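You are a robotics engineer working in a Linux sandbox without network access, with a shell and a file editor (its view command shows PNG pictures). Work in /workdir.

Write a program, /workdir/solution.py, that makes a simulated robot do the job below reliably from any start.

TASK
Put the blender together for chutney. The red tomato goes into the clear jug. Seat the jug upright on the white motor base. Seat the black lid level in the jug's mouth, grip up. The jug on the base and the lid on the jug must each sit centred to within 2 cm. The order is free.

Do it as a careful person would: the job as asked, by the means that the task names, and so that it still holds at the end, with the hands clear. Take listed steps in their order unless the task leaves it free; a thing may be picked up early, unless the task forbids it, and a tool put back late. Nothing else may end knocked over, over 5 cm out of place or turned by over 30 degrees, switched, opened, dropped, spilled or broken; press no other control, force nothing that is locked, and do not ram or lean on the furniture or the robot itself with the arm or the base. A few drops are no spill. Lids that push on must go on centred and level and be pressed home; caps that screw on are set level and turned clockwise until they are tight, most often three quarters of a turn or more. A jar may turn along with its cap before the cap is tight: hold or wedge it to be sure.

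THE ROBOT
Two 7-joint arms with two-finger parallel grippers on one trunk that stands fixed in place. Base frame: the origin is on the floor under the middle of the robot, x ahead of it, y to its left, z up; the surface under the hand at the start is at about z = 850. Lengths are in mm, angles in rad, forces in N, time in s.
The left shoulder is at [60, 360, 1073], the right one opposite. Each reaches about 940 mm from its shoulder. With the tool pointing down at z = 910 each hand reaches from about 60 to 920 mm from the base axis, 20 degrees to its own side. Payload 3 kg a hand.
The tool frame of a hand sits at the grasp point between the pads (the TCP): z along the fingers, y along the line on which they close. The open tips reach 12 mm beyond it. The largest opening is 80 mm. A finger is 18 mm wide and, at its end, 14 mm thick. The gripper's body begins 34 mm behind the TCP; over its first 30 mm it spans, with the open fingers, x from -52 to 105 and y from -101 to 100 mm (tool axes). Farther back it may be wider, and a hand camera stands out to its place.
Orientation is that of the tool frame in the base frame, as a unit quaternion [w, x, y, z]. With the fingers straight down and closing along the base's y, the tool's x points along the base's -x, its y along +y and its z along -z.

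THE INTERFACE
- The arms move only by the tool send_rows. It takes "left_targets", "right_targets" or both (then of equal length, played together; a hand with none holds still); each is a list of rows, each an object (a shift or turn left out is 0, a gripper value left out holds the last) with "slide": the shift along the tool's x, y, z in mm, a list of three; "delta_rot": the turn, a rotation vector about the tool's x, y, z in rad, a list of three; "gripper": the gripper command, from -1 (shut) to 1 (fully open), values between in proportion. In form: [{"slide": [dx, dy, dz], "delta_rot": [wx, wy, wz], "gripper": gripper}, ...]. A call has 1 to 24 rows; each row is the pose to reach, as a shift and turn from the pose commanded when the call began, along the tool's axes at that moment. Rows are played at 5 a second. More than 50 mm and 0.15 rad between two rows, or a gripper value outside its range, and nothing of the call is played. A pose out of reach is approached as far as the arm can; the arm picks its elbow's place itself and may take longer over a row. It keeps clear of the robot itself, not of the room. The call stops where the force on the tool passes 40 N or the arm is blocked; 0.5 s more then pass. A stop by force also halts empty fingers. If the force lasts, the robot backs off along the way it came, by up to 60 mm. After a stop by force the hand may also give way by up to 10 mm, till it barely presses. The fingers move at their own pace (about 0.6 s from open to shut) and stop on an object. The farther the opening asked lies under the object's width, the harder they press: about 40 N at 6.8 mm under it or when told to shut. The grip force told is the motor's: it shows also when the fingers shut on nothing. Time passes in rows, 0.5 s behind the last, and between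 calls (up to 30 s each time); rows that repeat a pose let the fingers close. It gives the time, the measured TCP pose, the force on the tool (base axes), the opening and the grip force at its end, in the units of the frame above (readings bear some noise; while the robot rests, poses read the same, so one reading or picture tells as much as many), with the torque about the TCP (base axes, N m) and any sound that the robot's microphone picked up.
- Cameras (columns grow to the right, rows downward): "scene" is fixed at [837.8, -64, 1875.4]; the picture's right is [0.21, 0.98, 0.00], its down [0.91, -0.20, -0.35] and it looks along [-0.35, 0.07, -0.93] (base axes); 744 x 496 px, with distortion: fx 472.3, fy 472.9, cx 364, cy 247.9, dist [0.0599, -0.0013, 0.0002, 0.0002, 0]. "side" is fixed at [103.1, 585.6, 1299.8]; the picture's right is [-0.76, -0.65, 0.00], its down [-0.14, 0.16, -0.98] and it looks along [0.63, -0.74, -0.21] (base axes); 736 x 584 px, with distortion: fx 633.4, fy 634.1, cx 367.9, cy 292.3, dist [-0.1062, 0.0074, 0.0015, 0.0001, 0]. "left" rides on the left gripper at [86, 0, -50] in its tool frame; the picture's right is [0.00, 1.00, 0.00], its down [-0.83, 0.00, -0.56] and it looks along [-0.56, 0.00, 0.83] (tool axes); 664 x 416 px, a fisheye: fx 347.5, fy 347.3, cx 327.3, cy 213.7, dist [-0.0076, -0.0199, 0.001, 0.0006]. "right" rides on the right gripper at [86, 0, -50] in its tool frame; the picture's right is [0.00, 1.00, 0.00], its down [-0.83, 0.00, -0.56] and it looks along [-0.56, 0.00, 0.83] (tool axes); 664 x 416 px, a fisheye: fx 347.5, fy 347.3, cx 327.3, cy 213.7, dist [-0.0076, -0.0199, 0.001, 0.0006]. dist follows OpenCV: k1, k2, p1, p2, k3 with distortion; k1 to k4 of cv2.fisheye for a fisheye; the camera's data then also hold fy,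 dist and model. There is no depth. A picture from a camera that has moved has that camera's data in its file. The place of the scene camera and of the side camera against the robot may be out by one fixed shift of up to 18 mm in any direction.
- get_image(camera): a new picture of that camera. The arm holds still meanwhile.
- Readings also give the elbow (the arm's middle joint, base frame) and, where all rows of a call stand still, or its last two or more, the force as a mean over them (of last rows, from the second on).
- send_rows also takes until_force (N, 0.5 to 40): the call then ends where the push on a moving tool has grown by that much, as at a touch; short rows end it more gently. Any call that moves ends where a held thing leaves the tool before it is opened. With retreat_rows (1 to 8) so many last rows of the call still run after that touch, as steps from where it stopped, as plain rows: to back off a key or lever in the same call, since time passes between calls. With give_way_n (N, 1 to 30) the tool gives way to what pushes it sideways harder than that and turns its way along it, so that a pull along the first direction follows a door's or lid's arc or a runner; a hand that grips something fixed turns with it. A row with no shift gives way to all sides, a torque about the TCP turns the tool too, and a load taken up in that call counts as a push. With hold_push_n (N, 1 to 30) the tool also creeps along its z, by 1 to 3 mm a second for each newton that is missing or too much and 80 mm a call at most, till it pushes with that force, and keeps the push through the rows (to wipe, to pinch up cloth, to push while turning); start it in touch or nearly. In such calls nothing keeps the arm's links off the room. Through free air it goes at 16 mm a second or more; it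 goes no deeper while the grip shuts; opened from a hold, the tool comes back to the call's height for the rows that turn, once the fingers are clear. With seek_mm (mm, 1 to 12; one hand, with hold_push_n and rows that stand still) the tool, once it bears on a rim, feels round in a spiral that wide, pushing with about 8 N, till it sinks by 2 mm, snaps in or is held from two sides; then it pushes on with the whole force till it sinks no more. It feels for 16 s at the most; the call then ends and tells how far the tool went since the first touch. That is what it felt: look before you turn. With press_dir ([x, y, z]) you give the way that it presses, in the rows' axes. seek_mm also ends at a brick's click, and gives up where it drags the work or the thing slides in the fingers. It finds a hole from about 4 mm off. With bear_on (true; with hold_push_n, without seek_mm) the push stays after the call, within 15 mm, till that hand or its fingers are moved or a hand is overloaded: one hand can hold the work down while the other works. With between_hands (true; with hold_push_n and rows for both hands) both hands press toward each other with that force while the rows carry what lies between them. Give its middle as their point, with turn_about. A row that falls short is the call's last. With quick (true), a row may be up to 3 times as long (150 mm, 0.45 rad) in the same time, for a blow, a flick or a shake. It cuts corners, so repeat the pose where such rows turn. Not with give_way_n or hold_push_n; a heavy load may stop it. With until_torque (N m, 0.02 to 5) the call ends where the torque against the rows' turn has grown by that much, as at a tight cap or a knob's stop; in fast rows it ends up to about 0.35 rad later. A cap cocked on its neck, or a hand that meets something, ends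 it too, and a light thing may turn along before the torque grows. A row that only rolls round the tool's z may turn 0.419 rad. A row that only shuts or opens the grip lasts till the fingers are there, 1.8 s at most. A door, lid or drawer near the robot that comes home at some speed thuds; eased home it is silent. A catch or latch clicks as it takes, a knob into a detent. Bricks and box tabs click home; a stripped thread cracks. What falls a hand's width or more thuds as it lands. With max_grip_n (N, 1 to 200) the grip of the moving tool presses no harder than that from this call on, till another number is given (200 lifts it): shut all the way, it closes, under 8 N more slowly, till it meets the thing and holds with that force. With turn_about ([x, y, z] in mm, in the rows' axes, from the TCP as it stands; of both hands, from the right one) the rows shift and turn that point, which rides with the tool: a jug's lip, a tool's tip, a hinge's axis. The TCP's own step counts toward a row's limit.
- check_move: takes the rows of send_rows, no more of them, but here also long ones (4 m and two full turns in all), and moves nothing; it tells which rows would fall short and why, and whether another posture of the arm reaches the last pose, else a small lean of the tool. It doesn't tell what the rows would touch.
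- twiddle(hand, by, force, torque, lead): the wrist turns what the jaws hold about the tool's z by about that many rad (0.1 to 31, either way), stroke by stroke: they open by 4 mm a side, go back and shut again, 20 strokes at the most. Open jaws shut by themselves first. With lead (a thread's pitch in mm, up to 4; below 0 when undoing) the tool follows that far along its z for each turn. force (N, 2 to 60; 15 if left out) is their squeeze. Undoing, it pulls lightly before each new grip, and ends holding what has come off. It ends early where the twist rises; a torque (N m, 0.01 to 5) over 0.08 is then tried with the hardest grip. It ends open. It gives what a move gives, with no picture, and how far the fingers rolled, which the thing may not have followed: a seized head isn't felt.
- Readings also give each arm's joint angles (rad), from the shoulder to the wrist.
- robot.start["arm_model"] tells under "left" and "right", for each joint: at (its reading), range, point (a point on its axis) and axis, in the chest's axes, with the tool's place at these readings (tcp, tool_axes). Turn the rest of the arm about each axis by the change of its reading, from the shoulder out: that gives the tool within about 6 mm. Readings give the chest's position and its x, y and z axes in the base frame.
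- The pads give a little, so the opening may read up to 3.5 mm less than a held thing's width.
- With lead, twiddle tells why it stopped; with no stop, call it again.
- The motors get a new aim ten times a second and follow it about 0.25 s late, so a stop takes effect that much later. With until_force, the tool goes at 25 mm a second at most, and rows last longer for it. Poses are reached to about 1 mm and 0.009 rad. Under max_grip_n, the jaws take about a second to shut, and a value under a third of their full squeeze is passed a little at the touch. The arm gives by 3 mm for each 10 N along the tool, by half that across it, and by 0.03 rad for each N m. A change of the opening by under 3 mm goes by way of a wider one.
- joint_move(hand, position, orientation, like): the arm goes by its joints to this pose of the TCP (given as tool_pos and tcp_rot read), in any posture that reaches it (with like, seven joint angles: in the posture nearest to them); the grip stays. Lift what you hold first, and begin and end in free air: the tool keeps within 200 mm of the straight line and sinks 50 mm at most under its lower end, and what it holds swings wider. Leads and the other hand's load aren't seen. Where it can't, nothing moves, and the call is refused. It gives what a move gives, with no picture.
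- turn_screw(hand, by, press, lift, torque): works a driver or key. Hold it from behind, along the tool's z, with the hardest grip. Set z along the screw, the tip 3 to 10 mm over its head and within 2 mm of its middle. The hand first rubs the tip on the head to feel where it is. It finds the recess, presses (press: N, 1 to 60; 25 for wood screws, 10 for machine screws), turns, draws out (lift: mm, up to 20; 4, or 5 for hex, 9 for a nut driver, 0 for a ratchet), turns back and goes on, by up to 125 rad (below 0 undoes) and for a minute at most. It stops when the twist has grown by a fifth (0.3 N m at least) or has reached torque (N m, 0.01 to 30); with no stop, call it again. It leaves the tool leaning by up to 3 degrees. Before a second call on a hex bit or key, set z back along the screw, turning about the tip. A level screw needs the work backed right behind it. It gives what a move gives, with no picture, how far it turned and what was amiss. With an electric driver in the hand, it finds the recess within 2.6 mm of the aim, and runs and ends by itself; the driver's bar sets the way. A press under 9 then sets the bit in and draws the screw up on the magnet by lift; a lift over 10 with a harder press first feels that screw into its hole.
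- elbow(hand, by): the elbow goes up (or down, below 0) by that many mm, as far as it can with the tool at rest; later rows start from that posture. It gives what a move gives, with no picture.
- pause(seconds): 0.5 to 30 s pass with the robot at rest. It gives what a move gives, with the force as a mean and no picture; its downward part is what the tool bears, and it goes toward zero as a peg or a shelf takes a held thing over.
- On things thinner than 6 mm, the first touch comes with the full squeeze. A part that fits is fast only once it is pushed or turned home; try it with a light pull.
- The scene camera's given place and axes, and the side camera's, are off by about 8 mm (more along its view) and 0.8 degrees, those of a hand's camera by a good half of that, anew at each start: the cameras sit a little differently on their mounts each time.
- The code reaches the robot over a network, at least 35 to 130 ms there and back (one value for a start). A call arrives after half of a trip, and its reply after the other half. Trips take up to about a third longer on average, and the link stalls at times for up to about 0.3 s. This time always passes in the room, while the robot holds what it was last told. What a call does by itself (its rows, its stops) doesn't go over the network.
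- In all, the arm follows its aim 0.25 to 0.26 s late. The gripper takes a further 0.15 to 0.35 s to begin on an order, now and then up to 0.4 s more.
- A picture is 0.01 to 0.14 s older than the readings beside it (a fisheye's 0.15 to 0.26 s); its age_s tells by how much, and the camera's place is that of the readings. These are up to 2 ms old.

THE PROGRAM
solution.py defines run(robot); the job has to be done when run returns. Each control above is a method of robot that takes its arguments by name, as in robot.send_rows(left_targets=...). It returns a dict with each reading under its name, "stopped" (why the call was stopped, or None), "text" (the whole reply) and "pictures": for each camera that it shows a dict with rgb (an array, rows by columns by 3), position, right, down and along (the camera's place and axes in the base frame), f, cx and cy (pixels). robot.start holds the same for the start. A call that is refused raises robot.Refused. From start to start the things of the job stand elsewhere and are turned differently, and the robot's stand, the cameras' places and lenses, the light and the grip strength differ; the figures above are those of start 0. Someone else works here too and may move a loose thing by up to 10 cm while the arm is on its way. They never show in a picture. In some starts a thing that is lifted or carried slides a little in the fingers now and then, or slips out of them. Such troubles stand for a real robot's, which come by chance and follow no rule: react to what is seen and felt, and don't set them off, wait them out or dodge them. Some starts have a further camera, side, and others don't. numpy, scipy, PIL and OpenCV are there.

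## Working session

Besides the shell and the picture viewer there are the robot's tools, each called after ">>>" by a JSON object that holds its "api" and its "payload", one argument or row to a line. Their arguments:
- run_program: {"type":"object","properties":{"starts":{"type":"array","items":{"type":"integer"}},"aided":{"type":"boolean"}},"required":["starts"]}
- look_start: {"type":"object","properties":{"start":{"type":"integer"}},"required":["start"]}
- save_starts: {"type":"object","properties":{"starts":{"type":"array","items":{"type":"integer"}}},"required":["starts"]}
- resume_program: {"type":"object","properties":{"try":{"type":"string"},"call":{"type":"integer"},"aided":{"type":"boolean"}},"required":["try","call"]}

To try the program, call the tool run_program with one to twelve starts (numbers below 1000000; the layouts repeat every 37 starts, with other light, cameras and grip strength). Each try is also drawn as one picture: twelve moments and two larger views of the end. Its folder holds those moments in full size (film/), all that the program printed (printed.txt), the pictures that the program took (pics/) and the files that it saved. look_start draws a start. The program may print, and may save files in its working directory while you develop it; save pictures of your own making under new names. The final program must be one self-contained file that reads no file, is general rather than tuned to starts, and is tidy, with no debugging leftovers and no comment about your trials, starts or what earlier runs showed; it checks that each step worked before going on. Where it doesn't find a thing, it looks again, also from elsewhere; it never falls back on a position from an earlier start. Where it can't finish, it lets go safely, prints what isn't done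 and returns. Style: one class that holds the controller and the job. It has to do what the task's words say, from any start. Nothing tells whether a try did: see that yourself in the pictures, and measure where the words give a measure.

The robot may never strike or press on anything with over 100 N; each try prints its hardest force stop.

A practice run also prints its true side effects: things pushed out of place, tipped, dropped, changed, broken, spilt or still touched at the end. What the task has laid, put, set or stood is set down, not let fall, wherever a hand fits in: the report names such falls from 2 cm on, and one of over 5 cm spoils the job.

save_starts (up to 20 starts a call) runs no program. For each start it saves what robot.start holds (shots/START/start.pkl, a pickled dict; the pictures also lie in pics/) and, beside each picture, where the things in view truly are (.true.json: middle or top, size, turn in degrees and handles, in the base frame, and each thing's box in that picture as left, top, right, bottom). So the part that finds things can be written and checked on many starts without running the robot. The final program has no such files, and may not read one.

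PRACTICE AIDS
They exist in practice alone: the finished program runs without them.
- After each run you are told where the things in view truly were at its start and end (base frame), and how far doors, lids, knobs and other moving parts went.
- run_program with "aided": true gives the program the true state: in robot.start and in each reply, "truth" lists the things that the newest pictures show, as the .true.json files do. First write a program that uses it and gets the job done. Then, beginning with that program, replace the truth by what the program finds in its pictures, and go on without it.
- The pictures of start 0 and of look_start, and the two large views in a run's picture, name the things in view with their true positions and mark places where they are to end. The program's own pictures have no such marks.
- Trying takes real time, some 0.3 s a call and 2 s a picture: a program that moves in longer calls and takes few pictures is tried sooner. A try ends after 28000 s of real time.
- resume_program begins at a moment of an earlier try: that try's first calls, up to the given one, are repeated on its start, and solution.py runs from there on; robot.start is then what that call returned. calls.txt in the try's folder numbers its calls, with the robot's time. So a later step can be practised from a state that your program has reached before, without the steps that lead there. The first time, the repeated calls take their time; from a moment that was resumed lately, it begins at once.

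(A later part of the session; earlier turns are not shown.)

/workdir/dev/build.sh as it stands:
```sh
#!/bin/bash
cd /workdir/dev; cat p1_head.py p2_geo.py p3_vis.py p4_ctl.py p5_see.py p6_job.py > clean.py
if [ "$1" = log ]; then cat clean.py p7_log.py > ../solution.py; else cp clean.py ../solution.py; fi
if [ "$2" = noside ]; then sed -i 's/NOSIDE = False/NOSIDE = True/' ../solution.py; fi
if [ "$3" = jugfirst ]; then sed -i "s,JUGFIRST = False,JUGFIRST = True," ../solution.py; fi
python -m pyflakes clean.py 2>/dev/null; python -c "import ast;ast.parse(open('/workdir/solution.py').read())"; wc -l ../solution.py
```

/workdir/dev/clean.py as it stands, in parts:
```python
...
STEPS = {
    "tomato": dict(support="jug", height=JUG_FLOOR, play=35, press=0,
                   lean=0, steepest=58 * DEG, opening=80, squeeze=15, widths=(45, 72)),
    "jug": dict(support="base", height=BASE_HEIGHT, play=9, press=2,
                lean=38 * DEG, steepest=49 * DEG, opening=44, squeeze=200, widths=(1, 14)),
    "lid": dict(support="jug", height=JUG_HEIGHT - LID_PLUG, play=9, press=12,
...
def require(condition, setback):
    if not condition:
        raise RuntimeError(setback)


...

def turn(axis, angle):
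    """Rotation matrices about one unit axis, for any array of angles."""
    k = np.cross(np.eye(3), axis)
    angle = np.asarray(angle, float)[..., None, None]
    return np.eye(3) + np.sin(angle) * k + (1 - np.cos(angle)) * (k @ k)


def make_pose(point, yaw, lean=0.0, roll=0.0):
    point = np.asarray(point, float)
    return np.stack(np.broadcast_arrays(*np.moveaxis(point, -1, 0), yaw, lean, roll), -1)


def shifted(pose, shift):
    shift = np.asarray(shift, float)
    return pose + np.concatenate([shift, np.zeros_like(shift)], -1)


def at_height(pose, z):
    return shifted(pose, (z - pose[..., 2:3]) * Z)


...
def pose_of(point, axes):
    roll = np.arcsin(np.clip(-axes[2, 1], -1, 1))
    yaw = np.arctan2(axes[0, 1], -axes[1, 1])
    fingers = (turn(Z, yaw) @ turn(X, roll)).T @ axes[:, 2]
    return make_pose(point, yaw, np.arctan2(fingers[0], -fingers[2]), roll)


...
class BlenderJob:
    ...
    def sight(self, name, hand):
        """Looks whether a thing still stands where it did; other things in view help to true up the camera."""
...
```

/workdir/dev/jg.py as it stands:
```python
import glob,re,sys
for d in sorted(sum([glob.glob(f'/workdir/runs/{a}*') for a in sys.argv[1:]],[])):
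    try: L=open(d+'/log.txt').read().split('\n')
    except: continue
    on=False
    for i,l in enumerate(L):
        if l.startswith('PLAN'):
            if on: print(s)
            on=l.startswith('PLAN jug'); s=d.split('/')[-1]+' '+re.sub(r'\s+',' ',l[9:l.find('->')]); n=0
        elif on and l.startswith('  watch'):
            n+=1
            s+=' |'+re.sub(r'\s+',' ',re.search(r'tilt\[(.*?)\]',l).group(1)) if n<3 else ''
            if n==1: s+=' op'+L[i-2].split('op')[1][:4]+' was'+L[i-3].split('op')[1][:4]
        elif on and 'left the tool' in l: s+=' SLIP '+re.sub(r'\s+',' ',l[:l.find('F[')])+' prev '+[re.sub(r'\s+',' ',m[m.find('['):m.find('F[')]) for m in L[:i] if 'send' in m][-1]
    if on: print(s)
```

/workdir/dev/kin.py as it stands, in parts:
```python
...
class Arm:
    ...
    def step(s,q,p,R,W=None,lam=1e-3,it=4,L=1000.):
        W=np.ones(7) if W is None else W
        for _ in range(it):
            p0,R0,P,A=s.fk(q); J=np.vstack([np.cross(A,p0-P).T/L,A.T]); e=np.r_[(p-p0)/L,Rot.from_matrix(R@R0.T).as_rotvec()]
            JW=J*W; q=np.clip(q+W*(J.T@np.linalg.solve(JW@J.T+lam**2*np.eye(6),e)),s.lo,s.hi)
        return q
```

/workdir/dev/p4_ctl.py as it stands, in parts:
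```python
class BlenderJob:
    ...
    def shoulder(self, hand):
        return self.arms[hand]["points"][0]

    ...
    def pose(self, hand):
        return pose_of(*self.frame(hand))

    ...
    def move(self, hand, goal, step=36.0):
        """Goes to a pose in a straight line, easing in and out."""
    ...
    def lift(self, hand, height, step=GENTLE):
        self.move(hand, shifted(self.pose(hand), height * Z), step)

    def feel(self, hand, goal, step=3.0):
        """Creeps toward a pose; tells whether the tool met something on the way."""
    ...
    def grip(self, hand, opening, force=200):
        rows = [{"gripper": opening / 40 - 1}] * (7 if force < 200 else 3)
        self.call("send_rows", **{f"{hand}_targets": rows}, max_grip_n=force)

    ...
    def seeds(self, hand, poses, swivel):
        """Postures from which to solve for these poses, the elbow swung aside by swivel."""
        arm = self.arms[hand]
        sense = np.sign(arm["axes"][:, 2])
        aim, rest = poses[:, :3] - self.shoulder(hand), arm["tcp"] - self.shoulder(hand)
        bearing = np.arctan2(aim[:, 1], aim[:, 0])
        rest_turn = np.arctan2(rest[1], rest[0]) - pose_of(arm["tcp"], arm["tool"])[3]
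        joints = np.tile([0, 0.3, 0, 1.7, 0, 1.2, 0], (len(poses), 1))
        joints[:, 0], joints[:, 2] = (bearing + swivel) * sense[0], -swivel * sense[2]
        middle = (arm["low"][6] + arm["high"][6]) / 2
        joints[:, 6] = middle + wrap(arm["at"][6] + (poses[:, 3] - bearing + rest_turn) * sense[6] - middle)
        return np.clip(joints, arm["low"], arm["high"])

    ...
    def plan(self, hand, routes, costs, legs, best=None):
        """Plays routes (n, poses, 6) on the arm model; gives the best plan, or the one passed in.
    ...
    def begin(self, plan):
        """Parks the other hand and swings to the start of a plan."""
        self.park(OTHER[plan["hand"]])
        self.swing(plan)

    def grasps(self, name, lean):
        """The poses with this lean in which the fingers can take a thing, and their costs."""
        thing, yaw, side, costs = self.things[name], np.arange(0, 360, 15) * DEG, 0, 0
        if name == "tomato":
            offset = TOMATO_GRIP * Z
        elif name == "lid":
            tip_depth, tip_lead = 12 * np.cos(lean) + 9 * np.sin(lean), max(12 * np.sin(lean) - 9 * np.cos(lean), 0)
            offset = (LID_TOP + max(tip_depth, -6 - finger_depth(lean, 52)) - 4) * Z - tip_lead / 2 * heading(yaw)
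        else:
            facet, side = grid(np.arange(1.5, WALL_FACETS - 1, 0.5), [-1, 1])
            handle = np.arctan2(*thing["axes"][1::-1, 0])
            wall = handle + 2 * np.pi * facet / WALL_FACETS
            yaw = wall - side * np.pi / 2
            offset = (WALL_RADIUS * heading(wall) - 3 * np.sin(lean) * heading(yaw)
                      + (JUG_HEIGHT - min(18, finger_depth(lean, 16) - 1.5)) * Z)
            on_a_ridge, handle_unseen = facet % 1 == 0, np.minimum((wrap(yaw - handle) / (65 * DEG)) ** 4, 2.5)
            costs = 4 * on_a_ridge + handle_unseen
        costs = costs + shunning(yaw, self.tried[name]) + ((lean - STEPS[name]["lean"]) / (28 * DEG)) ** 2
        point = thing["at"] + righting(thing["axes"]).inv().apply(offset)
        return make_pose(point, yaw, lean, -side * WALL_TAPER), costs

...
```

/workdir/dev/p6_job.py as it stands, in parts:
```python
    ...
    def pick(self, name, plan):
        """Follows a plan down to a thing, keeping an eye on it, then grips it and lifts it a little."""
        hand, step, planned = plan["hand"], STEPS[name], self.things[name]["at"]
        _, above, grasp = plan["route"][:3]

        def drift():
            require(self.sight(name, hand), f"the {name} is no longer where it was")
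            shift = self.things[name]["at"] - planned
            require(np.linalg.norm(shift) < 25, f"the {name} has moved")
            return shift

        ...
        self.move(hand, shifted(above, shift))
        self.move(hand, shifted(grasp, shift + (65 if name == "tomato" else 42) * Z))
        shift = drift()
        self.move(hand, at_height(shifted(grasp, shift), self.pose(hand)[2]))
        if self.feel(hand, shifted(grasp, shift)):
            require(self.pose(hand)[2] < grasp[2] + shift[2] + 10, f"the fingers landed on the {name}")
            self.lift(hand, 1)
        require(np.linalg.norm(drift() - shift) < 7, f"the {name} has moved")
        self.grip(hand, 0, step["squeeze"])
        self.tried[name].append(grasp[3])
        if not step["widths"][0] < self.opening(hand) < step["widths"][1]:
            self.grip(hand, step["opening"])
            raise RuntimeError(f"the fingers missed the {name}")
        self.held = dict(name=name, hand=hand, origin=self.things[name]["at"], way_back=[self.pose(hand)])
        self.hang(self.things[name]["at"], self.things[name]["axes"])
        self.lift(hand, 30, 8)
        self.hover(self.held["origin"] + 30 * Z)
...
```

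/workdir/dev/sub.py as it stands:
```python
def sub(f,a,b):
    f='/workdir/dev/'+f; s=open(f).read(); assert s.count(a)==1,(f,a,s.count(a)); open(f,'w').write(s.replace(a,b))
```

```bash
cd /workdir/dev; cat > ed.py <<'EOF'
from sub import sub
s=open('p6_job.py').read()
a=s.index("        hand, step, planned = plan"); b=s.index('        self.grip(hand, 0, step["squeeze"])')
s=s[:a]+'''        hand, step, planned = plan["hand"], STEPS[name], dict(self.things[name])
        _, above, meant = plan["route"][:3]

        def aim():
            require(self.sight(name, hand), f"the {name} is no longer where it was")
            thing = self.things[name]
            require(np.linalg.norm(thing["at"] - planned["at"]) < 25, f"the {name} has moved")
            spin = bearing(thing["axes"][:, 0]) - bearing(planned["axes"][:, 0])
            return make_pose(thing["at"] + turn(Z, spin) @ (meant[:3] - planned["at"]), meant[3] + spin, *meant[4:])

        self.begin(plan)
        if step["opening"] < 80:
            self.grip(hand, step["opening"])
        grasp = aim()
        self.move(hand, at_height(grasp, above[2]))
        self.move(hand, shifted(grasp, (65 if name == "tomato" else 42) * Z))
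        grasp = aim()
        self.move(hand, at_height(grasp, self.pose(hand)[2]))
        if self.feel(hand, grasp):
            require(self.pose(hand)[2] < grasp[2] + 10, f"the fingers landed on the {name}")
            self.lift(hand, 1)
        require(np.linalg.norm((aim() - grasp)[:3]) < 7, f"the {name} has moved")
'''+s[b:]
open('p6_job.py','w').write(s)
sub('p2_geo.py','''def turn(axis, angle):''','''def bearing(vectors):
    """The angles at which these vectors point, seen from above."""
    return np.arctan2(vectors[..., 1], vectors[..., 0])


def turn(axis, angle):''')
sub('p4_ctl.py','''        aim, rest = poses[:, :3] - self.shoulder(hand), arm["tcp"] - self.shoulder(hand)
        bearing = np.arctan2(aim[:, 1], aim[:, 0])
        rest_turn = np.arctan2(rest[1], rest[0]) - pose_of(arm["tcp"], arm["tool"])[3]
''','''        aim = bearing(poses[:, :3] - self.shoulder(hand))
        rest_turn = bearing(arm["tcp"] - self.shoulder(hand)) - pose_of(arm["tcp"], arm["tool"])[3]
''')
sub('p4_ctl.py','(bearing + swivel) * sense[0]','(aim + swivel) * sense[0]')
sub('p4_ctl.py','(poses[:, 3] - bearing + rest_turn)','(poses[:, 3] - aim + rest_turn)')
sub('p4_ctl.py','''np.arctan2(*thing["axes"][1::-1, 0])''','''bearing(thing["axes"][:, 0])''')
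EOF
python ed.py; ./build.sh log; awk 'length>120{print FILENAME": "FNR": "length}' clean.py
```

```text
1217 ../solution.py
clean.py: 655: 121
clean.py: 674: 122
```

View /workdir/runs/022_start18/film.png

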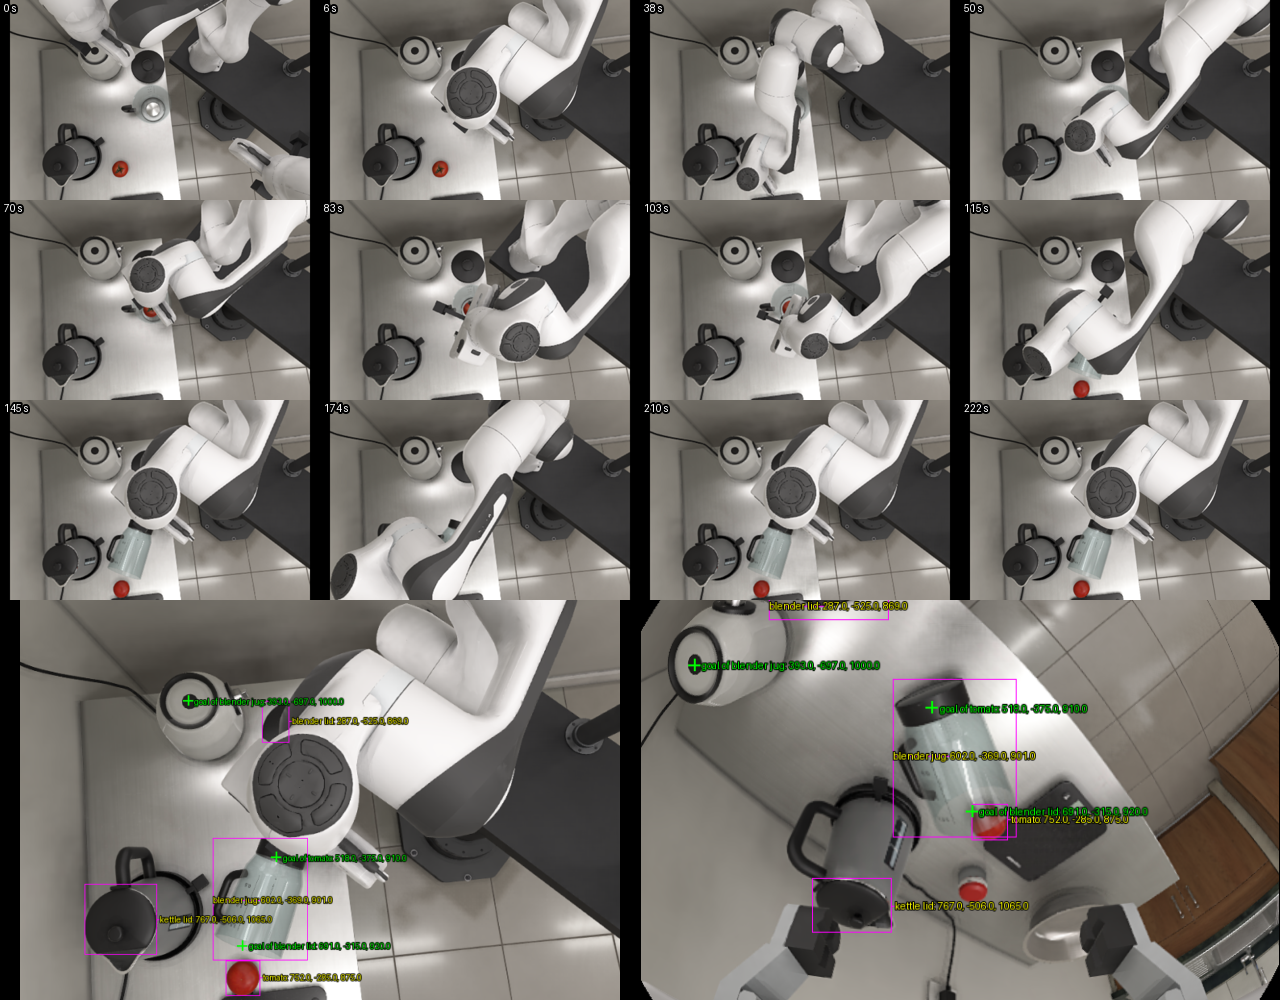

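```bash
cd /workdir/runs; cat 022_start18/printed.txt; grep -h -B3 -A6 "left the tool" 022_start18/log.txt | cut -c1-260; grep -l "left the tool" */log.txt
```

```text
Setback: the jug slipped out of the fingers.
The jug is nowhere to be seen standing.
Not done: the tomato is not seen in its place with the jug.
Not done: the jug is not seen in its place with the base.
Not done: the lid is not seen in its place with the jug.
    #48 send_ r t104 [ 485.6 -374.2 1066.6] [-74.9  24.6  -8.4] F[-0.1, -0.2, -8.1] op4.6  
    #49 pic 16 right
  watch m0.79 (stay 0.79) [ 422.  -389.2  879.6] tilt[-0.2  0. ] ERR [ 1.  -1.3  0.6] [-0.2  0.3]
    #50 send_ r t107 [ 485.  -374.5 1213.1] [-74.8  24.5  -8.7] F[1.1, -0.3, -0.5] op0.3 stopped in row 11 (right hand): the held thing left the tool; the commanded pose is now th thud
SETBACK the jug slipped out of the fingers
    #51 send_ r t109 [ 484.9 -374.4 1213.3] [-74.8  24.5  -8.7] F[0.2, 0.0, -0.1] op35.7  
    #52 send_ r t110 [ 484.9 -374.4 1213.3] [-74.8  24.5  -8.7] F[0.0, 0.0, 0.0] op79.9  
    #53 joint r t112 [ 422.2 -341.8 1223.8] [-90.   35.2   0.1] F[0.0, 0.0, 0.0] op79.9  
    #54 pic 17 right
  track jug right False m0.07 
018_start10/log.txt
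019_start22/log.txt
019_start25/log.txt
019_start30/log.txt
019_start32/log.txt
019_start33/log.txt
021_start12/log.txt
021_start20/log.txt
022_start18/log.txt
```

>>> {"api": "run_program", "payload": {
  "starts": [200,201,202,203,204,205,206,207,208,209,210,211]
}}

```text
start 200: the program ran to its end; ended at 228 s after 119 calls; force stops 0; side effects: none; picture: runs/025_start200/film.png
truly, at the start (base frame, mm): tomato middle [782.0, 219.0, 876.0]; blender jug top [723.0, 11.0, 872.0], turned 0.0 degrees; blender jug middle [748.0, 11.0, 953.0], turned 0.0 degrees; blender's base top [938.0, -194.0, 1000.0], turned -98.0 degrees; blender lid middle [655.0, -269.0, 869.0], turned -102.0 degrees; blender jug's rim top [723.0, 11.0, 1055.0], turned 90.0 degrees
truly, at the end (base frame, mm): tomato middle [940.0, -194.0, 1048.0]; blender jug top [938.0, -195.0, 1022.0], turned 31.0 degrees; blender jug middle [959.0, -182.0, 1103.0], turned 31.0 degrees; blender's base top [938.0, -194.0, 1000.0], turned -98.0 degrees; blender lid middle [939.0, -195.0, 1212.0], turned -1.0 degrees; blender jug's rim top [938.0, -195.0, 1205.0], turned 121.0 degrees
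truly, parts that move: kettle lid turns from 0 (shut) to 82 (open) degrees: -0 at the start, -0 to -0 on the way, -0 at the end; kettle switch turns from 0 (shut) to 14 (open) degrees: 0 at the start, 0 to 0 on the way, 0 at the end; timer dial turns from 0 (shut) to 355 (open) degrees: 0 at the start, 0 to 0 on the way, 0 at the end; kitchen scale tare button slides from 0 (shut) to 2 (open) mm: -0 at the start, -0 to -0 on the way, -0 at the end; blender speed dial turns from 0 (shut) to 120 (open) degrees: 0 at the start, 0 to 0 on the way, 0 at the end; blender drive turns from 0 (shut) to 180 (open) degrees: -0 at the start, -0 to -0 on the way, 0 at the end
The blender is put together.

start 201: the program ran to its end; ended at 221 s after 107 calls; force stops 0; side effects: none; picture: runs/025_start201/film.png
truly, at the start (base frame, mm): tomato middle [522.0, 178.0, 876.0]; blender jug top [600.0, 61.0, 872.0], turned 0.0 degrees; blender jug middle [625.0, 61.0, 953.0], turned 0.0 degrees; blender's base top [853.0, -240.0, 1000.0], turned -117.0 degrees; blender lid middle [584.0, -182.0, 869.0], turned 119.0 degrees; blender jug's rim top [600.0, 61.0, 1055.0], turned 90.0 degrees; blender drive middle [853.0, -240.0, 996.0], turned to 0.5 degrees (shut 0.0, open 180.0); kettle lid middle [901.0, 135.0, 1065.0], turned to -0.0 degrees (shut 0.0, open 82.0); blender cord middle [893.0, -316.0, 991.0]
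truly, at the end (base frame, mm): tomato middle [842.0, -246.0, 1048.0]; blender jug top [853.0, -241.0, 1022.0], turned 19.0 degrees; blender jug middle [877.0, -233.0, 1103.0], turned 19.0 degrees; blender's base top [853.0, -240.0, 1000.0], turned -117.0 degrees; blender lid middle [853.0, -241.0, 1212.0], turned 119.0 degrees; blender jug's rim top [853.0, -241.0, 1205.0], turned 109.0 degrees
truly, parts that move: blender drive turns from 0 (shut) to 180 (open) degrees: 0.5 at the start, 0.5 to 0.5 on the way, 0.5 at the end; kettle lid turns from 0 (shut) to 82 (open) degrees: -0 at the start, -0 to -0 on the way, -0 at the end; kitchen scale tare button slides from 0 (shut) to 2 (open) mm: -0 at the start, -0 to -0 on the way, -0 at the end; kettle switch turns from 0 (shut) to 14 (open) degrees: 0 at the start, 0 to 0 on the way, 0 at the end; timer dial turns from 0 (shut) to 355 (open) degrees: 0 at the start, 0 to 0 on the way, 0 at the end; blender speed dial turns from 0 (shut) to 120 (open) degrees: 0 at the start, 0 to 0 on the way, 0 at the end
The blender is put together.

start 202: the program ran to its end; ended at 215 s after 110 calls; force stops 0; side effects: none; picture: runs/025_start202/film.png
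truly, at the start (base frame, mm): tomato middle [618.0, 96.0, 876.0]; blender jug top [551.0, -92.0, 872.0], turned 0.0 degrees; blender jug middle [576.0, -92.0, 953.0], turned 0.0 degrees; blender's base top [854.0, -252.0, 1000.0], turned -100.0 degrees; blender lid middle [566.0, -270.0, 869.0], turned -70.0 degrees; blender jug's rim top [551.0, -92.0, 1055.0], turned 90.0 degrees
truly, at the end (base frame, mm): tomato middle [851.0, -247.0, 1048.0]; blender jug top [854.0, -252.0, 1022.0], turned 20.0 degrees; blender jug middle [877.0, -244.0, 1103.0], turned 20.0 degrees; blender's base top [854.0, -252.0, 1000.0], turned -100.0 degrees; blender lid middle [853.0, -254.0, 1212.0], turned -70.0 degrees; blender jug's rim top [854.0, -252.0, 1205.0], turned 110.0 degrees
truly, parts that move: kettle lid turns from 0 (shut) to 82 (open) degrees: -0 at the start, -0 to -0 on the way, -0 at the end; kettle switch turns from 0 (shut) to 14 (open) degrees: 0 at the start, 0 to 0 on the way, 0 at the end; kitchen scale tare button slides from 0 (shut) to 2 (open) mm: -0 at the start, -0 to -0 on the way, -0 at the end; blender speed dial turns from 0 (shut) to 120 (open) degrees: 0 at the start, 0 to 0 on the way, 0 at the end; timer dial turns from 0 (shut) to 355 (open) degrees: 0 at the start, 0 to 0 on the way, 0 at the end; blender drive turns from 0 (shut) to 180 (open) degrees: -0 at the start, -0 to -0 on the way, 0 at the end
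The blender is put together.

start 203: the program ran to its end; ended at 213 s after 108 calls; force stops 0; side effects: none; picture: runs/025_start203/film.png
truly, at the start (base frame, mm): tomato middle [697.0, -339.0, 876.0]; blender jug top [422.0, -387.0, 872.0], turned -45.0 degrees; blender jug middle [439.0, -405.0, 953.0], turned -45.0 degrees; blender's base top [393.0, -697.0, 1000.0], turned -28.0 degrees; blender lid middle [287.0, -525.0, 869.0], turned 137.0 degrees; blender jug's rim top [422.0, -387.0, 1055.0], turned 45.0 degrees; blender drive middle [393.0, -697.0, 996.0], turned to -0.0 degrees (shut 0.0, open 180.0); blender speed dial middle [312.0, -653.0, 935.0], turned to 0.0 degrees (shut 0.0, open 120.0); kettle lid middle [767.0, -506.0, 1065.0], turned to -0.0 degrees (shut 0.0, open 82.0); blender middle [393.0, -697.0, 925.0], turned -118.0 degrees
truly, at the end (base frame, mm): tomato middle [397.0, -701.0, 1048.0]; blender jug top [393.0, -697.0, 1022.0], turned -35.0 degrees; blender jug middle [414.0, -711.0, 1103.0], turned -35.0 degrees; blender's base top [393.0, -697.0, 1000.0], turned -28.0 degrees; blender lid middle [394.0, -695.0, 1212.0], turned 137.0 degrees; blender jug's rim top [393.0, -697.0, 1205.0], turned 55.0 degrees; kettle lid middle [767.0, -506.0, 1065.0], turned to -0.0 degrees (shut 0.0, open 82.0)
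truly, parts that move: blender drive turns from 0 (shut) to 180 (open) degrees: -0 at the start, -0 to -0 on the way, 0 at the end; blender speed dial turns from 0 (shut) to 120 (open) degrees: 0 at the start, 0 to 0 on the way, 0 at the end; kettle lid turns from 0 (shut) to 82 (open) degrees: -0 at the start, -0 to -0 on the way, -0 at the end; kettle switch turns from 0 (shut) to 14 (open) degrees: 0 at the start, 0 to 0 on the way, 0 at the end; timer dial turns from 0 (shut) to 355 (open) degrees: 0 at the start, 0 to 0 on the way, 0 at the end; kitchen scale tare button slides from 0 (shut) to 2 (open) mm: -0 at the start, -0 to -0 on the way, -0 at the end
The blender is put together.

start 204: the program ran to its end; ended at 219 s after 111 calls; force stops 0; side effects: none; picture: runs/025_start204/film.png
truly, at the start (base frame, mm): tomato middle [698.0, 184.0, 876.0]; blender jug top [674.0, -15.0, 872.0], turned 0.0 degrees; blender jug middle [699.0, -15.0, 953.0], turned 0.0 degrees; blender's base top [930.0, -216.0, 1000.0], turned 6.0 degrees; blender lid middle [569.0, -270.0, 869.0], turned -180.0 degrees; blender jug's rim top [674.0, -15.0, 1055.0], turned 90.0 degrees
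truly, at the end (base frame, mm): tomato middle [930.0, -215.0, 1048.0]; blender jug top [929.0, -217.0, 1022.0], turned 40.0 degrees; blender jug middle [948.0, -201.0, 1103.0], turned 40.0 degrees; blender's base top [930.0, -216.0, 1000.0], turned 6.0 degrees; blender lid middle [929.0, -216.0, 1212.0], turned -140.0 degrees; blender jug's rim top [929.0, -217.0, 1205.0], turned 130.0 degrees
truly, parts that move: kettle lid turns from 0 (shut) to 82 (open) degrees: -0 at the start, -0 to -0 on the way, -0 at the end; kettle switch turns from 0 (shut) to 14 (open) degrees: 0 at the start, 0 to 0 on the way, 0 at the end; kitchen scale tare button slides from 0 (shut) to 2 (open) mm: -0 at the start, -0 to -0 on the way, -0 at the end; timer dial turns from 0 (shut) to 355 (open) degrees: 0 at the start, 0 to 0 on the way, 0 at the end; blender speed dial turns from 0 (shut) to 120 (open) degrees: 0 at the start, 0 to 0 on the way, 0 at the end; blender drive turns from 0 (shut) to 180 (open) degrees: -4.9 at the start, -4.9 to -4.9 on the way, -4.9 at the end
The blender is put together.

start 205: the program ran to its end; ended at 286 s after 145 calls; force stops 0; side effects: none; picture: runs/025_start205/film.png
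truly, at the start (base frame, mm): tomato middle [644.0, 187.0, 876.0]; blender jug top [614.0, 61.0, 872.0], turned 0.0 degrees; blender jug middle [639.0, 61.0, 953.0], turned 0.0 degrees; blender's base top [883.0, -131.0, 1000.0], turned 7.0 degrees; blender lid middle [605.0, -224.0, 869.0], turned -85.0 degrees; blender jug's rim top [614.0, 61.0, 1055.0], turned 90.0 degrees
truly, at the end (base frame, mm): tomato middle [891.0, -113.0, 1053.0]; blender jug top [883.0, -131.0, 1022.0], turned 20.0 degrees; blender jug middle [906.0, -123.0, 1103.0], turned 20.0 degrees; blender's base top [883.0, -131.0, 1000.0], turned 7.0 degrees; blender lid middle [882.0, -132.0, 1212.0], turned -39.0 degrees; blender jug's rim top [883.0, -131.0, 1205.0], turned 110.0 degrees
truly, parts that move: kettle lid turns from 0 (shut) to 82 (open) degrees: -0 at the start, -0 to -0 on the way, -0 at the end; kitchen scale tare button slides from 0 (shut) to 2 (open) mm: -0 at the start, -0 to -0 on the way, -0 at the end; kettle switch turns from 0 (shut) to 14 (open) degrees: 0 at the start, 0 to 0 on the way, 0 at the end; timer dial turns from 0 (shut) to 355 (open) degrees: 0 at the start, 0 to 0 on the way, 0 at the end; blender speed dial turns from 0 (shut) to 120 (open) degrees: 0 at the start, 0 to 0 on the way, 0 at the end; blender drive turns from 0 (shut) to 180 (open) degrees: -0 at the start, -0 to -0 on the way, -0 at the end
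Setback: the lid slipped out of the fingers.
Setback: the lid slipped out of the fingers.
The blender is put together.

start 206: the program ran to its end; ended at 221 s after 115 calls; force stops 0; side effects: none; picture: runs/025_start206/film.png
truly, at the start (base frame, mm): tomato middle [691.0, 199.0, 876.0]; blender jug top [575.0, 57.0, 872.0], turned 0.0 degrees; blender jug middle [600.0, 57.0, 953.0], turned 0.0 degrees; blender's base top [775.0, -273.0, 1000.0], turned 97.0 degrees; blender lid middle [564.0, -142.0, 869.0], turned -111.0 degrees; blender jug's rim top [575.0, 57.0, 1055.0], turned 90.0 degrees; blender drive middle [775.0, -273.0, 996.0], turned to -0.1 degrees (shut 0.0, open 180.0); kettle lid middle [901.0, 135.0, 1065.0], turned to -0.0 degrees (shut 0.0, open 82.0); blender speed dial middle [787.0, -365.0, 935.0], turned to 0.0 degrees (shut 0.0, open 120.0); blender middle [775.0, -273.0, 925.0], turned 7.0 degrees
truly, at the end (base frame, mm): tomato middle [774.0, -274.0, 1048.0]; blender jug top [775.0, -273.0, 1022.0], turned 10.0 degrees; blender jug middle [799.0, -269.0, 1103.0], turned 10.0 degrees; blender's base top [775.0, -273.0, 1000.0], turned 97.0 degrees; blender lid middle [774.0, -273.0, 1212.0], turned -111.0 degrees; blender jug's rim top [775.0, -273.0, 1205.0], turned 100.0 degrees
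truly, parts that move: blender drive turns from 0 (shut) to 180 (open) degrees: -0.1 at the start, -0.1 to -0.1 on the way, -0.1 at the end; kettle lid turns from 0 (shut) to 82 (open) degrees: -0 at the start, -0 to -0 on the way, -0 at the end; blender speed dial turns from 0 (shut) to 120 (open) degrees: 0 at the start, 0 to 0 on the way, 0 at the end; kettle switch turns from 0 (shut) to 14 (open) degrees: 0 at the start, 0 to 0 on the way, 0 at the end; kitchen scale tare button slides from 0 (shut) to 2 (open) mm: -0 at the start, -0 to -0 on the way, -0 at the end; timer dial turns from 0 (shut) to 355 (open) degrees: 0 at the start, 0 to 0 on the way, 0 at the end
The blender is put together.

start 207: the program ran to its end; ended at 204 s after 105 calls; force stops 0; side effects: none; picture: runs/025_start207/film.png
truly, at the start (base frame, mm): tomato middle [672.0, 115.0, 876.0]; blender jug top [564.0, -88.0, 872.0], turned 0.0 degrees; blender jug middle [589.0, -88.0, 953.0], turned 0.0 degrees; blender's base top [848.0, -235.0, 1000.0], turned -5.0 degrees; blender lid middle [597.0, -277.0, 869.0], turned -110.0 degrees; blender jug's rim top [564.0, -88.0, 1055.0], turned 90.0 degrees
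truly, at the end (base frame, mm): tomato middle [851.0, -234.0, 1048.0]; blender jug top [848.0, -235.0, 1022.0], turned 20.0 degrees; blender jug middle [872.0, -227.0, 1103.0], turned 20.0 degrees; blender's base top [848.0, -235.0, 1000.0], turned -5.0 degrees; blender lid middle [849.0, -239.0, 1212.0], turned -107.0 degrees; blender jug's rim top [848.0, -235.0, 1205.0], turned 110.0 degrees
truly, parts that move: kettle lid turns from 0 (shut) to 82 (open) degrees: -0 at the start, -0 to -0 on the way, -0 at the end; kettle switch turns from 0 (shut) to 14 (open) degrees: 0 at the start, 0 to 0 on the way, 0 at the end; kitchen scale tare button slides from 0 (shut) to 2 (open) mm: -0 at the start, -0 to -0 on the way, -0 at the end; timer dial turns from 0 (shut) to 355 (open) degrees: 0 at the start, 0 to 0 on the way, 0 at the end; blender speed dial turns from 0 (shut) to 120 (open) degrees: 0 at the start, 0 to 0 on the way, 0 at the end; blender drive turns from 0 (shut) to 180 (open) degrees: -0 at the start, -0 to -0 on the way, -0 at the end
The blender is put together.

start 208: the program ran to its end; ended at 274 s after 143 calls; force stops 0; side effects: none; picture: runs/025_start208/film.png
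truly, at the start (base frame, mm): tomato middle [619.0, 249.0, 876.0]; blender jug top [627.0, 106.0, 872.0], turned 0.0 degrees; blender jug middle [652.0, 106.0, 953.0], turned 0.0 degrees; blender's base top [854.0, -228.0, 1000.0], turned 71.0 degrees; blender lid middle [583.0, -191.0, 869.0], turned -53.0 degrees; blender jug's rim top [627.0, 106.0, 1055.0], turned 90.0 degrees; kitchen scale tare button middle [594.0, 345.0, 869.0], slid to -0.0 (shut 0.0, open 2.0); kettle lid middle [901.0, 135.0, 1065.0], turned to -0.0 degrees (shut 0.0, open 82.0); kitchen scale middle [680.0, 400.0, 859.0], turned -90.0 degrees
truly, at the end (base frame, mm): tomato middle [866.0, -236.0, 1048.0]; blender jug top [854.0, -227.0, 1022.0], turned -88.0 degrees; blender jug middle [855.0, -252.0, 1103.0], turned -88.0 degrees; blender's base top [854.0, -228.0, 1000.0], turned 71.0 degrees; blender lid middle [854.0, -228.0, 1212.0], turned -49.0 degrees; blender jug's rim top [854.0, -227.0, 1205.0], turned 2.0 degrees
truly, parts that move: kitchen scale tare button slides from 0 (shut) to 2 (open) mm: -0 at the start, -0 to -0 on the way, -0 at the end; kettle lid turns from 0 (shut) to 82 (open) degrees: -0 at the start, -0 to -0 on the way, -0 at the end; kettle switch turns from 0 (shut) to 14 (open) degrees: 0 at the start, 0 to 0 on the way, 0 at the end; timer dial turns from 0 (shut) to 355 (open) degrees: 0 at the start, 0 to 0 on the way, 0 at the end; blender drive turns from 0 (shut) to 180 (open) degrees: -0 at the start, -0 to -0 on the way, -0 at the end; blender speed dial turns from 0 (shut) to 120 (open) degrees: 0 at the start, 0 to 0 on the way, 0 at the end
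Setback: the jug slipped out of the fingers.
The blender is put together.

start 209: the program ran to its end; ended at 216 s after 112 calls; force stops 0; side effects: none; picture: runs/025_start209/film.png
truly, at the start (base frame, mm): tomato middle [537.0, 216.0, 876.0]; blender jug top [605.0, 5.0, 872.0], turned 0.0 degrees; blender jug middle [630.0, 5.0, 953.0], turned 0.0 degrees; blender's base top [834.0, -208.0, 1000.0], turned 25.0 degrees; blender lid middle [608.0, -227.0, 869.0], turned 150.0 degrees; blender jug's rim top [605.0, 5.0, 1055.0], turned 90.0 degrees; blender drive middle [834.0, -208.0, 996.0], turned to -0.0 degrees (shut 0.0, open 180.0); blender speed dial middle [750.0, -247.0, 935.0], turned to 0.0 degrees (shut 0.0, open 120.0)
truly, at the end (base frame, mm): tomato middle [832.0, -208.0, 1048.0]; blender jug top [834.0, -208.0, 1022.0], turned 20.0 degrees; blender jug middle [857.0, -200.0, 1103.0], turned 20.0 degrees; blender's base top [834.0, -208.0, 1000.0], turned 25.0 degrees; blender lid middle [834.0, -209.0, 1212.0], turned 147.0 degrees; blender jug's rim top [834.0, -208.0, 1205.0], turned 110.0 degrees
truly, parts that move: blender drive turns from 0 (shut) to 180 (open) degrees: -0 at the start, -0 to -0 on the way, -0 at the end; blender speed dial turns from 0 (shut) to 120 (open) degrees: 0 at the start, 0 to 0 on the way, 0 at the end; kitchen scale tare button slides from 0 (shut) to 2 (open) mm: -0 at the start, -0 to -0 on the way, -0 at the end; kettle lid turns from 0 (shut) to 82 (open) degrees: -0 at the start, -0 to -0 on the way, -0 at the end; kettle switch turns from 0 (shut) to 14 (open) degrees: 0 at the start, 0 to 0 on the way, 0 at the end; timer dial turns from 0 (shut) to 355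 (open) degrees: 0 at the start, 0 to 0 on the way, 0 at the end
The blender is put together.

start 210: the program ran to its end; ended at 216 s after 111 calls; force stops 0; side effects: none; picture: runs/025_start210/film.png
truly, at the start (base frame, mm): tomato middle [719.0, 196.0, 876.0]; blender jug top [610.0, 21.0, 872.0], turned 0.0 degrees; blender jug middle [635.0, 21.0, 953.0], turned 0.0 degrees; blender's base top [893.0, -205.0, 1000.0], turned 95.0 degrees; blender lid middle [581.0, -200.0, 869.0], turned -168.0 degrees; blender jug's rim top [610.0, 21.0, 1055.0], turned 90.0 degrees; kettle lid middle [901.0, 135.0, 1065.0], turned to -0.0 degrees (shut 0.0, open 82.0); kitchen scale tare button middle [594.0, 345.0, 869.0], slid to -0.0 (shut 0.0, open 2.0)
truly, at the end (base frame, mm): tomato middle [896.0, -205.0, 1048.0]; blender jug top [892.0, -205.0, 1022.0], turned 29.0 degrees; blender jug middle [914.0, -193.0, 1103.0], turned 29.0 degrees; blender's base top [893.0, -205.0, 1000.0], turned 95.0 degrees; blender lid middle [892.0, -205.0, 1212.0], turned -168.0 degrees; blender jug's rim top [892.0, -205.0, 1205.0], turned 119.0 degrees
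truly, parts that move: kettle lid turns from 0 (shut) to 82 (open) degrees: -0 at the start, -0 to -0 on the way, -0 at the end; kitchen scale tare button slides from 0 (shut) to 2 (open) mm: -0 at the start, -0 to -0 on the way, -0 at the end; kettle switch turns from 0 (shut) to 14 (open) degrees: 0 at the start, 0 to 0 on the way, 0 at the end; timer dial turns from 0 (shut) to 355 (open) degrees: 0 at the start, 0 to 0 on the way, 0 at the end; blender drive turns from 0 (shut) to 180 (open) degrees: -0 at the start, -0 to -0 on the way, 0 at the end; blender speed dial turns from 0 (shut) to 120 (open) degrees: 0 at the start, 0 to 0 on the way, 0 at the end
The blender is put together.

start 211: the program ran to its end; ended at 203 s after 108 calls; force stops 0; side effects: none; picture: runs/025_start211/film.png
truly, at the start (base frame, mm): tomato middle [748.0, 143.0, 876.0]; blender jug top [582.0, -20.0, 872.0], turned 0.0 degrees; blender jug middle [607.0, -20.0, 953.0], turned 0.0 degrees; blender's base top [865.0, -184.0, 1000.0], turned 92.0 degrees; blender lid middle [590.0, -201.0, 869.0], turned -69.0 degrees; blender jug's rim top [582.0, -20.0, 1055.0], turned 90.0 degrees
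truly, at the end (base frame, mm): tomato middle [868.0, -177.0, 1048.0]; blender jug top [865.0, -185.0, 1022.0], turned 31.0 degrees; blender jug middle [886.0, -172.0, 1103.0], turned 31.0 degrees; blender's base top [865.0, -184.0, 1000.0], turned 92.0 degrees; blender lid middle [865.0, -181.0, 1212.0], turned -73.0 degrees; blender jug's rim top [865.0, -185.0, 1205.0], turned 121.0 degrees
truly, parts that move: kettle lid turns from 0 (shut) to 82 (open) degrees: -0 at the start, -0 to -0 on the way, -0 at the end; kettle switch turns from 0 (shut) to 14 (open) degrees: 0 at the start, 0 to 0 on the way, 0 at the end; timer dial turns from 0 (shut) to 355 (open) degrees: 0 at the start, 0 to 0 on the way, 0 at the end; blender drive turns from 0 (shut) to 180 (open) degrees: 0 at the start, 0 to 0 on the way, 0 at the end; kitchen scale tare button slides from 0 (shut) to 2 (open) mm: -0 at the start, -0 to -0 on the way, -0 at the end; blender speed dial turns from 0 (shut) to 120 (open) degrees: 0 at the start, 0 to 0 on the way, 0 at the end
The blender is put together.
```

```bash
cd /workdir/dev; python jg.py 025; cd ../runs; grep -A200 "PLAN lid" 025_start205/log.txt | grep -v "track \(base\|jug\)" | cut -c1-190 | head -90
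```

```text
025_start200 right cost 0.8 [301.2 49. 2.5]  |1.6 1.6 op3.4  was3.0  |0.9 0.6
025_start201 right cost 0.4 [-0.4 25. -2.5]  |-0.4 -1.  op2.7  was2.7  |0.1 0.1
025_start202 right cost 0.2 [-25.1 35. -2.5]  |-0.6 -1.4 op3.0  was2.9  |-0.1 -0.1
025_start203 right cost 0.2 [-75.1 35. -2.5]  |-1. -0.4 op3.0  was3.0  | 0.2 -0.1
025_start204 right cost 0.4 [-24.1 49. -2.5]  |-0.5 -0.7 op3.0  was3.0  |0.3 0. 
025_start205 right cost 0.3 [ 0.2 42. -2.5]  | 0.1 -0.9 op2.7  was2.7  |-0.1 -0.1
025_start206 right cost 0.4 [-6. 25. -2.5]  |-0. -0.8 op2.9  was2.9  |-0.1 -0.1
025_start207 right cost 0.2 [-26.3 35. -2.5]  |-0.4 -0.9 op3.0  was3.0  |-0.1 -0.1
025_start208 right cost 0.7 [334.2 42. 2.5]  |3.6 6.1 op4.0  was2.8  | 6.4 11.  SLIP  #46 send_ r t102 [ 597.1 45.7 1094. ] [-25.4 43.6 23. ]  prev [ 596.3 47. 1088.5] [-25.7 42.6 9.5] 
025_start208 right cost 0.5 [377.2 35. 2.5]  |-0.7 1.8 op3.3  was2.8  |-0.1 0.3
025_start209 right cost 0.2 [-22. 35. -2.5]  |-1. -0.9 op2.7  was2.7  |0.2 0.2
025_start210 right cost 0.7 [306.7 42. 2.5]  |0.6 0.8 op3.1  was3.1  | 0.3 -0.1
025_start211 right cost 0.3 [-35.7 42. -2.5]  |-1.1 -1.7 op3.4  was3.4  |-0.4 -0.3
PLAN lid right cost 1.6 [345.  49.   0.] -> [365.  49.   0.] 0.3s
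    #67 joint r t147 [ 573.3 -216.1 1298. ] [-15.   49.   -0.1] F[-0.2, 0.1, -0.2] op79.8  
    #68 pic 19 right
  track lid right True m1.00 [ 604.1 -223.8  850. ] tilt[ 0. -0.]
    #69 send_ r t149 [ 602.5 -221.7 1271.4] [-14.9  49.   -0. ] F[0.1, -0.3, -0.2] op79.8  
    #70 send_ r t153 [ 603.2 -224.2  927. ] [-14.9  49.   -0. ] F[0.3, -0.1, -0.2] op79.8  
    #71 pic 20 right
  track lid right True m0.91 [ 604.1 -223.8  850. ] tilt[ 0. -0.]
    #72 send_ r t155 [ 602.8 -222.6  927.1] [-14.9  49.   -0. ] F[0.5, -0.3, -0.5] op79.8  
    #73 send_F r t158 [ 603.3 -223.4  890. ] [-15.3  49.1   0.2] F[-0.4, 0.9, 0.1] op79.8 stopped in row 15 (right hand): the force on the tool changed by as much as was asked; the 
    #74 send_ r t160 [ 603.3 -223.5  891. ] [-15.3  49.1   0.3] F[0.3, -0.2, -0.1] op79.8  
    #75 pic 21 right
  track lid right True m0.91 [ 604.1 -223.8  849.9] tilt[ 0. -0.]
    #76 send_ r t162 [ 603.3 -223.5  891. ] [-15.3  49.1   0.3] F[-0.4, 0.3, 0.1] op50.3  
    #77 send_ r t165 [ 603.6 -223.5  920.8] [-15.3  49.1   0.3] F[0.7, -1.1, 0.0] op51.4  
    #78 pic 22 right
  watch m1.00 (stay 0.02) [ 604.4 -223.3  854.4] tilt[ 0.9 -1. ]
    #79 send_ r t166 [ 603.5 -223.5  921.3] [-15.3  49.1   0.3] F[-0.7, -0.2, 0.9] op0.2 stopped in row 2 (right hand): the held thing left the tool; the commanded pose is now the 
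SETBACK the lid slipped out of the fingers
    #80 send_ r t168 [ 603.6 -223.4  921.3] [-15.3  49.1   0.3] F[0.3, 0.3, 0.3] op36.0  
    #81 send_ r t172 [ 604.1 -223.2 1238.2] [-15.3  49.1   0.3] F[-0.1, -0.1, 0.3] op36.0  
    #82 send_ r t174 [ 603.4 -223.8 1285. ] [-15.3  49.1   0.3] F[1.2, 0.0, -0.8] op36.0  
    #83 send_ r t176 [ 603.3 -223.8 1285. ] [-15.3  49.1   0.3] F[0.2, 0.0, -0.4] op80.2  
    #84 joint r t178 [ 559.6 -197.9 1307.8] [-29.8  35.2   0.2] F[-0.6, 0.2, 0.0] op80.2  
    #85 pic 23 right
  track lid right True m1.00 [ 603.9 -224.3  849.9] tilt[ 0. -0.]
PLAN lid right cost 1.8 [285.  49.   0.] -> [365.  49.   0.] 0.3s
    #86 joint r t180 [ 595.4 -193.6 1298.2] [-75.   48.9   0.3] F[-0.2, -0.7, -0.4] op80.2  
    #87 pic 24 right
  track lid right True m1.00 [ 606.5 -228.3  850. ] tilt[ 0. -0.]
    #88 send_ r t182 [ 604.9 -227.6 1272.5] [-74.9  49.3  -0.2] F[-0.4, 0.7, 0.1] op80.2  
    #89 send_ r t186 [ 606.1 -225.6  927.7] [-75.   48.9  -0. ] F[0.4, 0.1, -0.8] op80.2  
    #90 pic 25 right
  track lid right True m0.84 [ 602.9 -225.6  850. ] tilt[ 0. -0.]
    #91 send_ r t188 [ 602.4 -223.9  927.5] [-75.   48.9  -0. ] F[0.0, 0.4, -0.6] op80.2  
    #92 send_F r t191 [ 603.4 -222.9  889.7] [-75.   48.9  -0. ] F[-0.7, 0.6, 1.5] op80.2 stopped in row 14 (right hand): the force on the tool changed by as much as was asked; the 
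    #93 send_ r t193 [ 603.6 -224.2  890.9] [-75.   48.8  -0.1] F[-0.1, 0.2, 0.0] op80.2  
    #94 pic 26 right
  track lid right True m0.91 [ 603.  -225.3  850.1] tilt[ 0. -0.]
    #95 send_ r t195 [ 603.4 -224.1  891. ] [-75.2  48.8  -0.2] F[-0.4, 0.4, -0.4] op49.7  
    #96 send_ r t198 [ 603.2 -223.5  921.5] [-75.   48.8  -0.2] F[0.6, 1.1, -0.9] op49.7  
    #97 pic 27 right
  watch m0.99 (stay 0.97) [ 602.  -224.7  880.4] tilt[-0.   0.2]
    #98 send_ r t200 [ 603.1 -225.6  974.1] [-75.   49.2   0.1] F[-0.5, 0.6, 0.5] op0.1 stopped in row 8 (right hand): the held thing left the tool; the commanded pose is now the 
SETBACK the lid slipped out of the fingers
    #99 send_ r t202 [ 603.  -225.3  973.9] [-75.   49.2   0.2] F[-0.4, -0.2, -0.4] op36.3  
    #100 send_ r t206 [ 602.7 -225.  1237.3] [-75.   49.2   0.2] F[0.1, -0.4, -0.1] op36.3  
    #101 send_ r t208 [ 603.8 -224.4 1286.3] [-75.   49.2   0.2] F[-0.4, -0.2, -0.4] op36.3  
    #102 send_ r t210 [ 603.9 -224.4 1286.2] [-75.   49.2   0.2] F[0.7, 0.2, 0.1] op80.1  
    #103 joint r t211 [ 577.2 -181.2 1307.8] [-59.8  35.1  -0.3] F[-0.1, 0.3, -0.9] op80.1  
    #104 pic 28 right
  track lid right True m1.00 [ 602.8 -225.1  850.1] tilt[ 0. -0.]
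PLAN lid right cost 2.5 [315.  49.   0.] -> [375.  49.   0.] 0.4s
    #105 joint r t213 [ 580.5 -202.8 1297.6] [-45.   49.2  -0.1] F[0.4, 0.0, -0.1] op80.1  
    #106 pic 29 right
  track lid right True m1.00 [ 602.8 -225.2  850.1] tilt[ 0. -0.]
    #107 send_ r t215 [ 600.4 -223.5 1271.4] [-45.2  49.1  -0.1] F[-0.3, 0.1, 0.6] op80.1  
    #108 send_ r t219 [ 601.8 -221.9  928.3] [-44.9  48.8  -0. ] F[0.7, -0.4, -0.1] op80.1  
    #109 pic 30 right
  track lid right True m0.88 [ 602.7 -225.3  850.1] tilt[-0. -0.]
    #110 send_ r t221 [ 602.1 -225.2  928.7] [-45.   48.9   0. ] F[-0.1, -0.1, -0.2] op80.1  
    #111 send_F r t224 [ 602.3 -224.2  889.9] [-44.9  48.8  -0. ] F[0.0, 0.2, 0.9] op80.1 stopped in row 16 (right hand): the force on the tool changed by as much as was asked; the 
    #112 send_ r t226 [ 602.3 -223.9  891. ] [-44.9  48.8  -0. ] F[-0.3, 0.0, 0.2] op80.1  
    #113 pic 31 right
  track lid right True m0.94 [ 602.6 -225.3  850.1] tilt[-0. -0.]
    #114 send_ r t228 [ 602.3 -224.   890.9] [-45.   48.9   0. ] F[-0.5, -0.4, 0.0] op49.9  
    #115 send_ r t230 [ 602.2 -224.2  920.2] [-44.9  48.8  -0. ] F[-0.4, -0.2, -1.9] op49.9  
    #116 pic 32 right
  watch m1.00 (stay 1.00) [ 602.2 -225.4  879.7] tilt[0.2 0.3]
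    #117 send_ r t235 [ 601.7 -224.1 1097.8] [-45.   48.9   0. ] F[-0.3, 0.1, -0.1] op49.9  
    #118 send_ r t240 [ 602.6 -224.7 1271.5] [-45.   48.9   0. ] F[-0.2, 1.0, -0.4] op49.9  
    #119 send_ r t245 [ 753.2 -173.1 1271.5] [-17.9  48.7   0. ] F[-0.6, -0.4, -1.7] op49.9  
    #120 send_ r t249 [ 881.3 -132.1 1272.8] [ 4.8 49.2 -0.2] F[-0.1, -0.3, -0.4] op49.9  
    #121 pic 33 right
  watch m0.97 (stay 0.97) [ 882.2 -132.5 1232. ] tilt[-0.4  0.4]
    #122 send_ r t251 [ 881.  -132.1 1255.7] [ 5.3 48.5  0.5] F[0.0, -0.2, -1.2] op49.9  
    #123 pic 34 right
  watch m0.96 (stay 0.95) [ 881.4 -132.1 1214.9] tilt[ 0.4 -0.3]
    #124 send_F r t254 [ 880.7 -132.7 1233.8] [ 5.3 48.6  0.3] F[0.0, 0.1, 0.0] op49.9 stopped in row 14 (right hand): the force on the tool changed by as much as was asked; the 
    #125 pause r t256 [ 880.7 -132.7 1233.9] [ 5.4 48.6  0.3] F[0.3, -0.3, -1.3] op49.9  
    #126 send_ r t257 [ 880.4 -132.6 1233.4] [ 5.4 48.8  0.1] F[0.3, -0.5, 3.6] op49.9  
    #127 pause r t259 [ 880.4 -132.6 1233.4] [ 5.4 48.8  0.1] F[0.0, 0.8, 3.3] op49.9  
    #128 send_ r t260 [ 880.2 -132.5 1233.4] [ 5.4 48.8  0.1] F[2.0, -1.6, 7.6] op49.9  
    #129 pause r t262 [ 880.1 -132.6 1233.3] [ 5.4 48.8  0.1] F[1.1, -1.3, 7.6] op49.9  
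    #130 send_ r t263 [ 880.  -132.6 1233.3] [ 5.4 49.  -0.1] F[2.5, -1.0, 10.8] op49.9  
    #131 pause r t265 [ 880.  -132.5 1233.3] [ 5.4 49.  -0.1] F[2.3, -0.7, 10.2] op49.9  
    #132 pic 35 right
  watch m0.95 (stay 0.95) [ 881.  -132.6 1192.3] tilt[-0.   0.1]
    #133 pause r t266 [ 880.  -132.5 1233.3] [ 5.4 49.  -0.1] F[2.2, -0.8, 10.5] op49.9  
    #134 send_ r t268 [ 880.3 -132.4 1233.3] [ 5.3 49.  -0. ] F[-0.8, -1.0, 6.3] op49.9  
```

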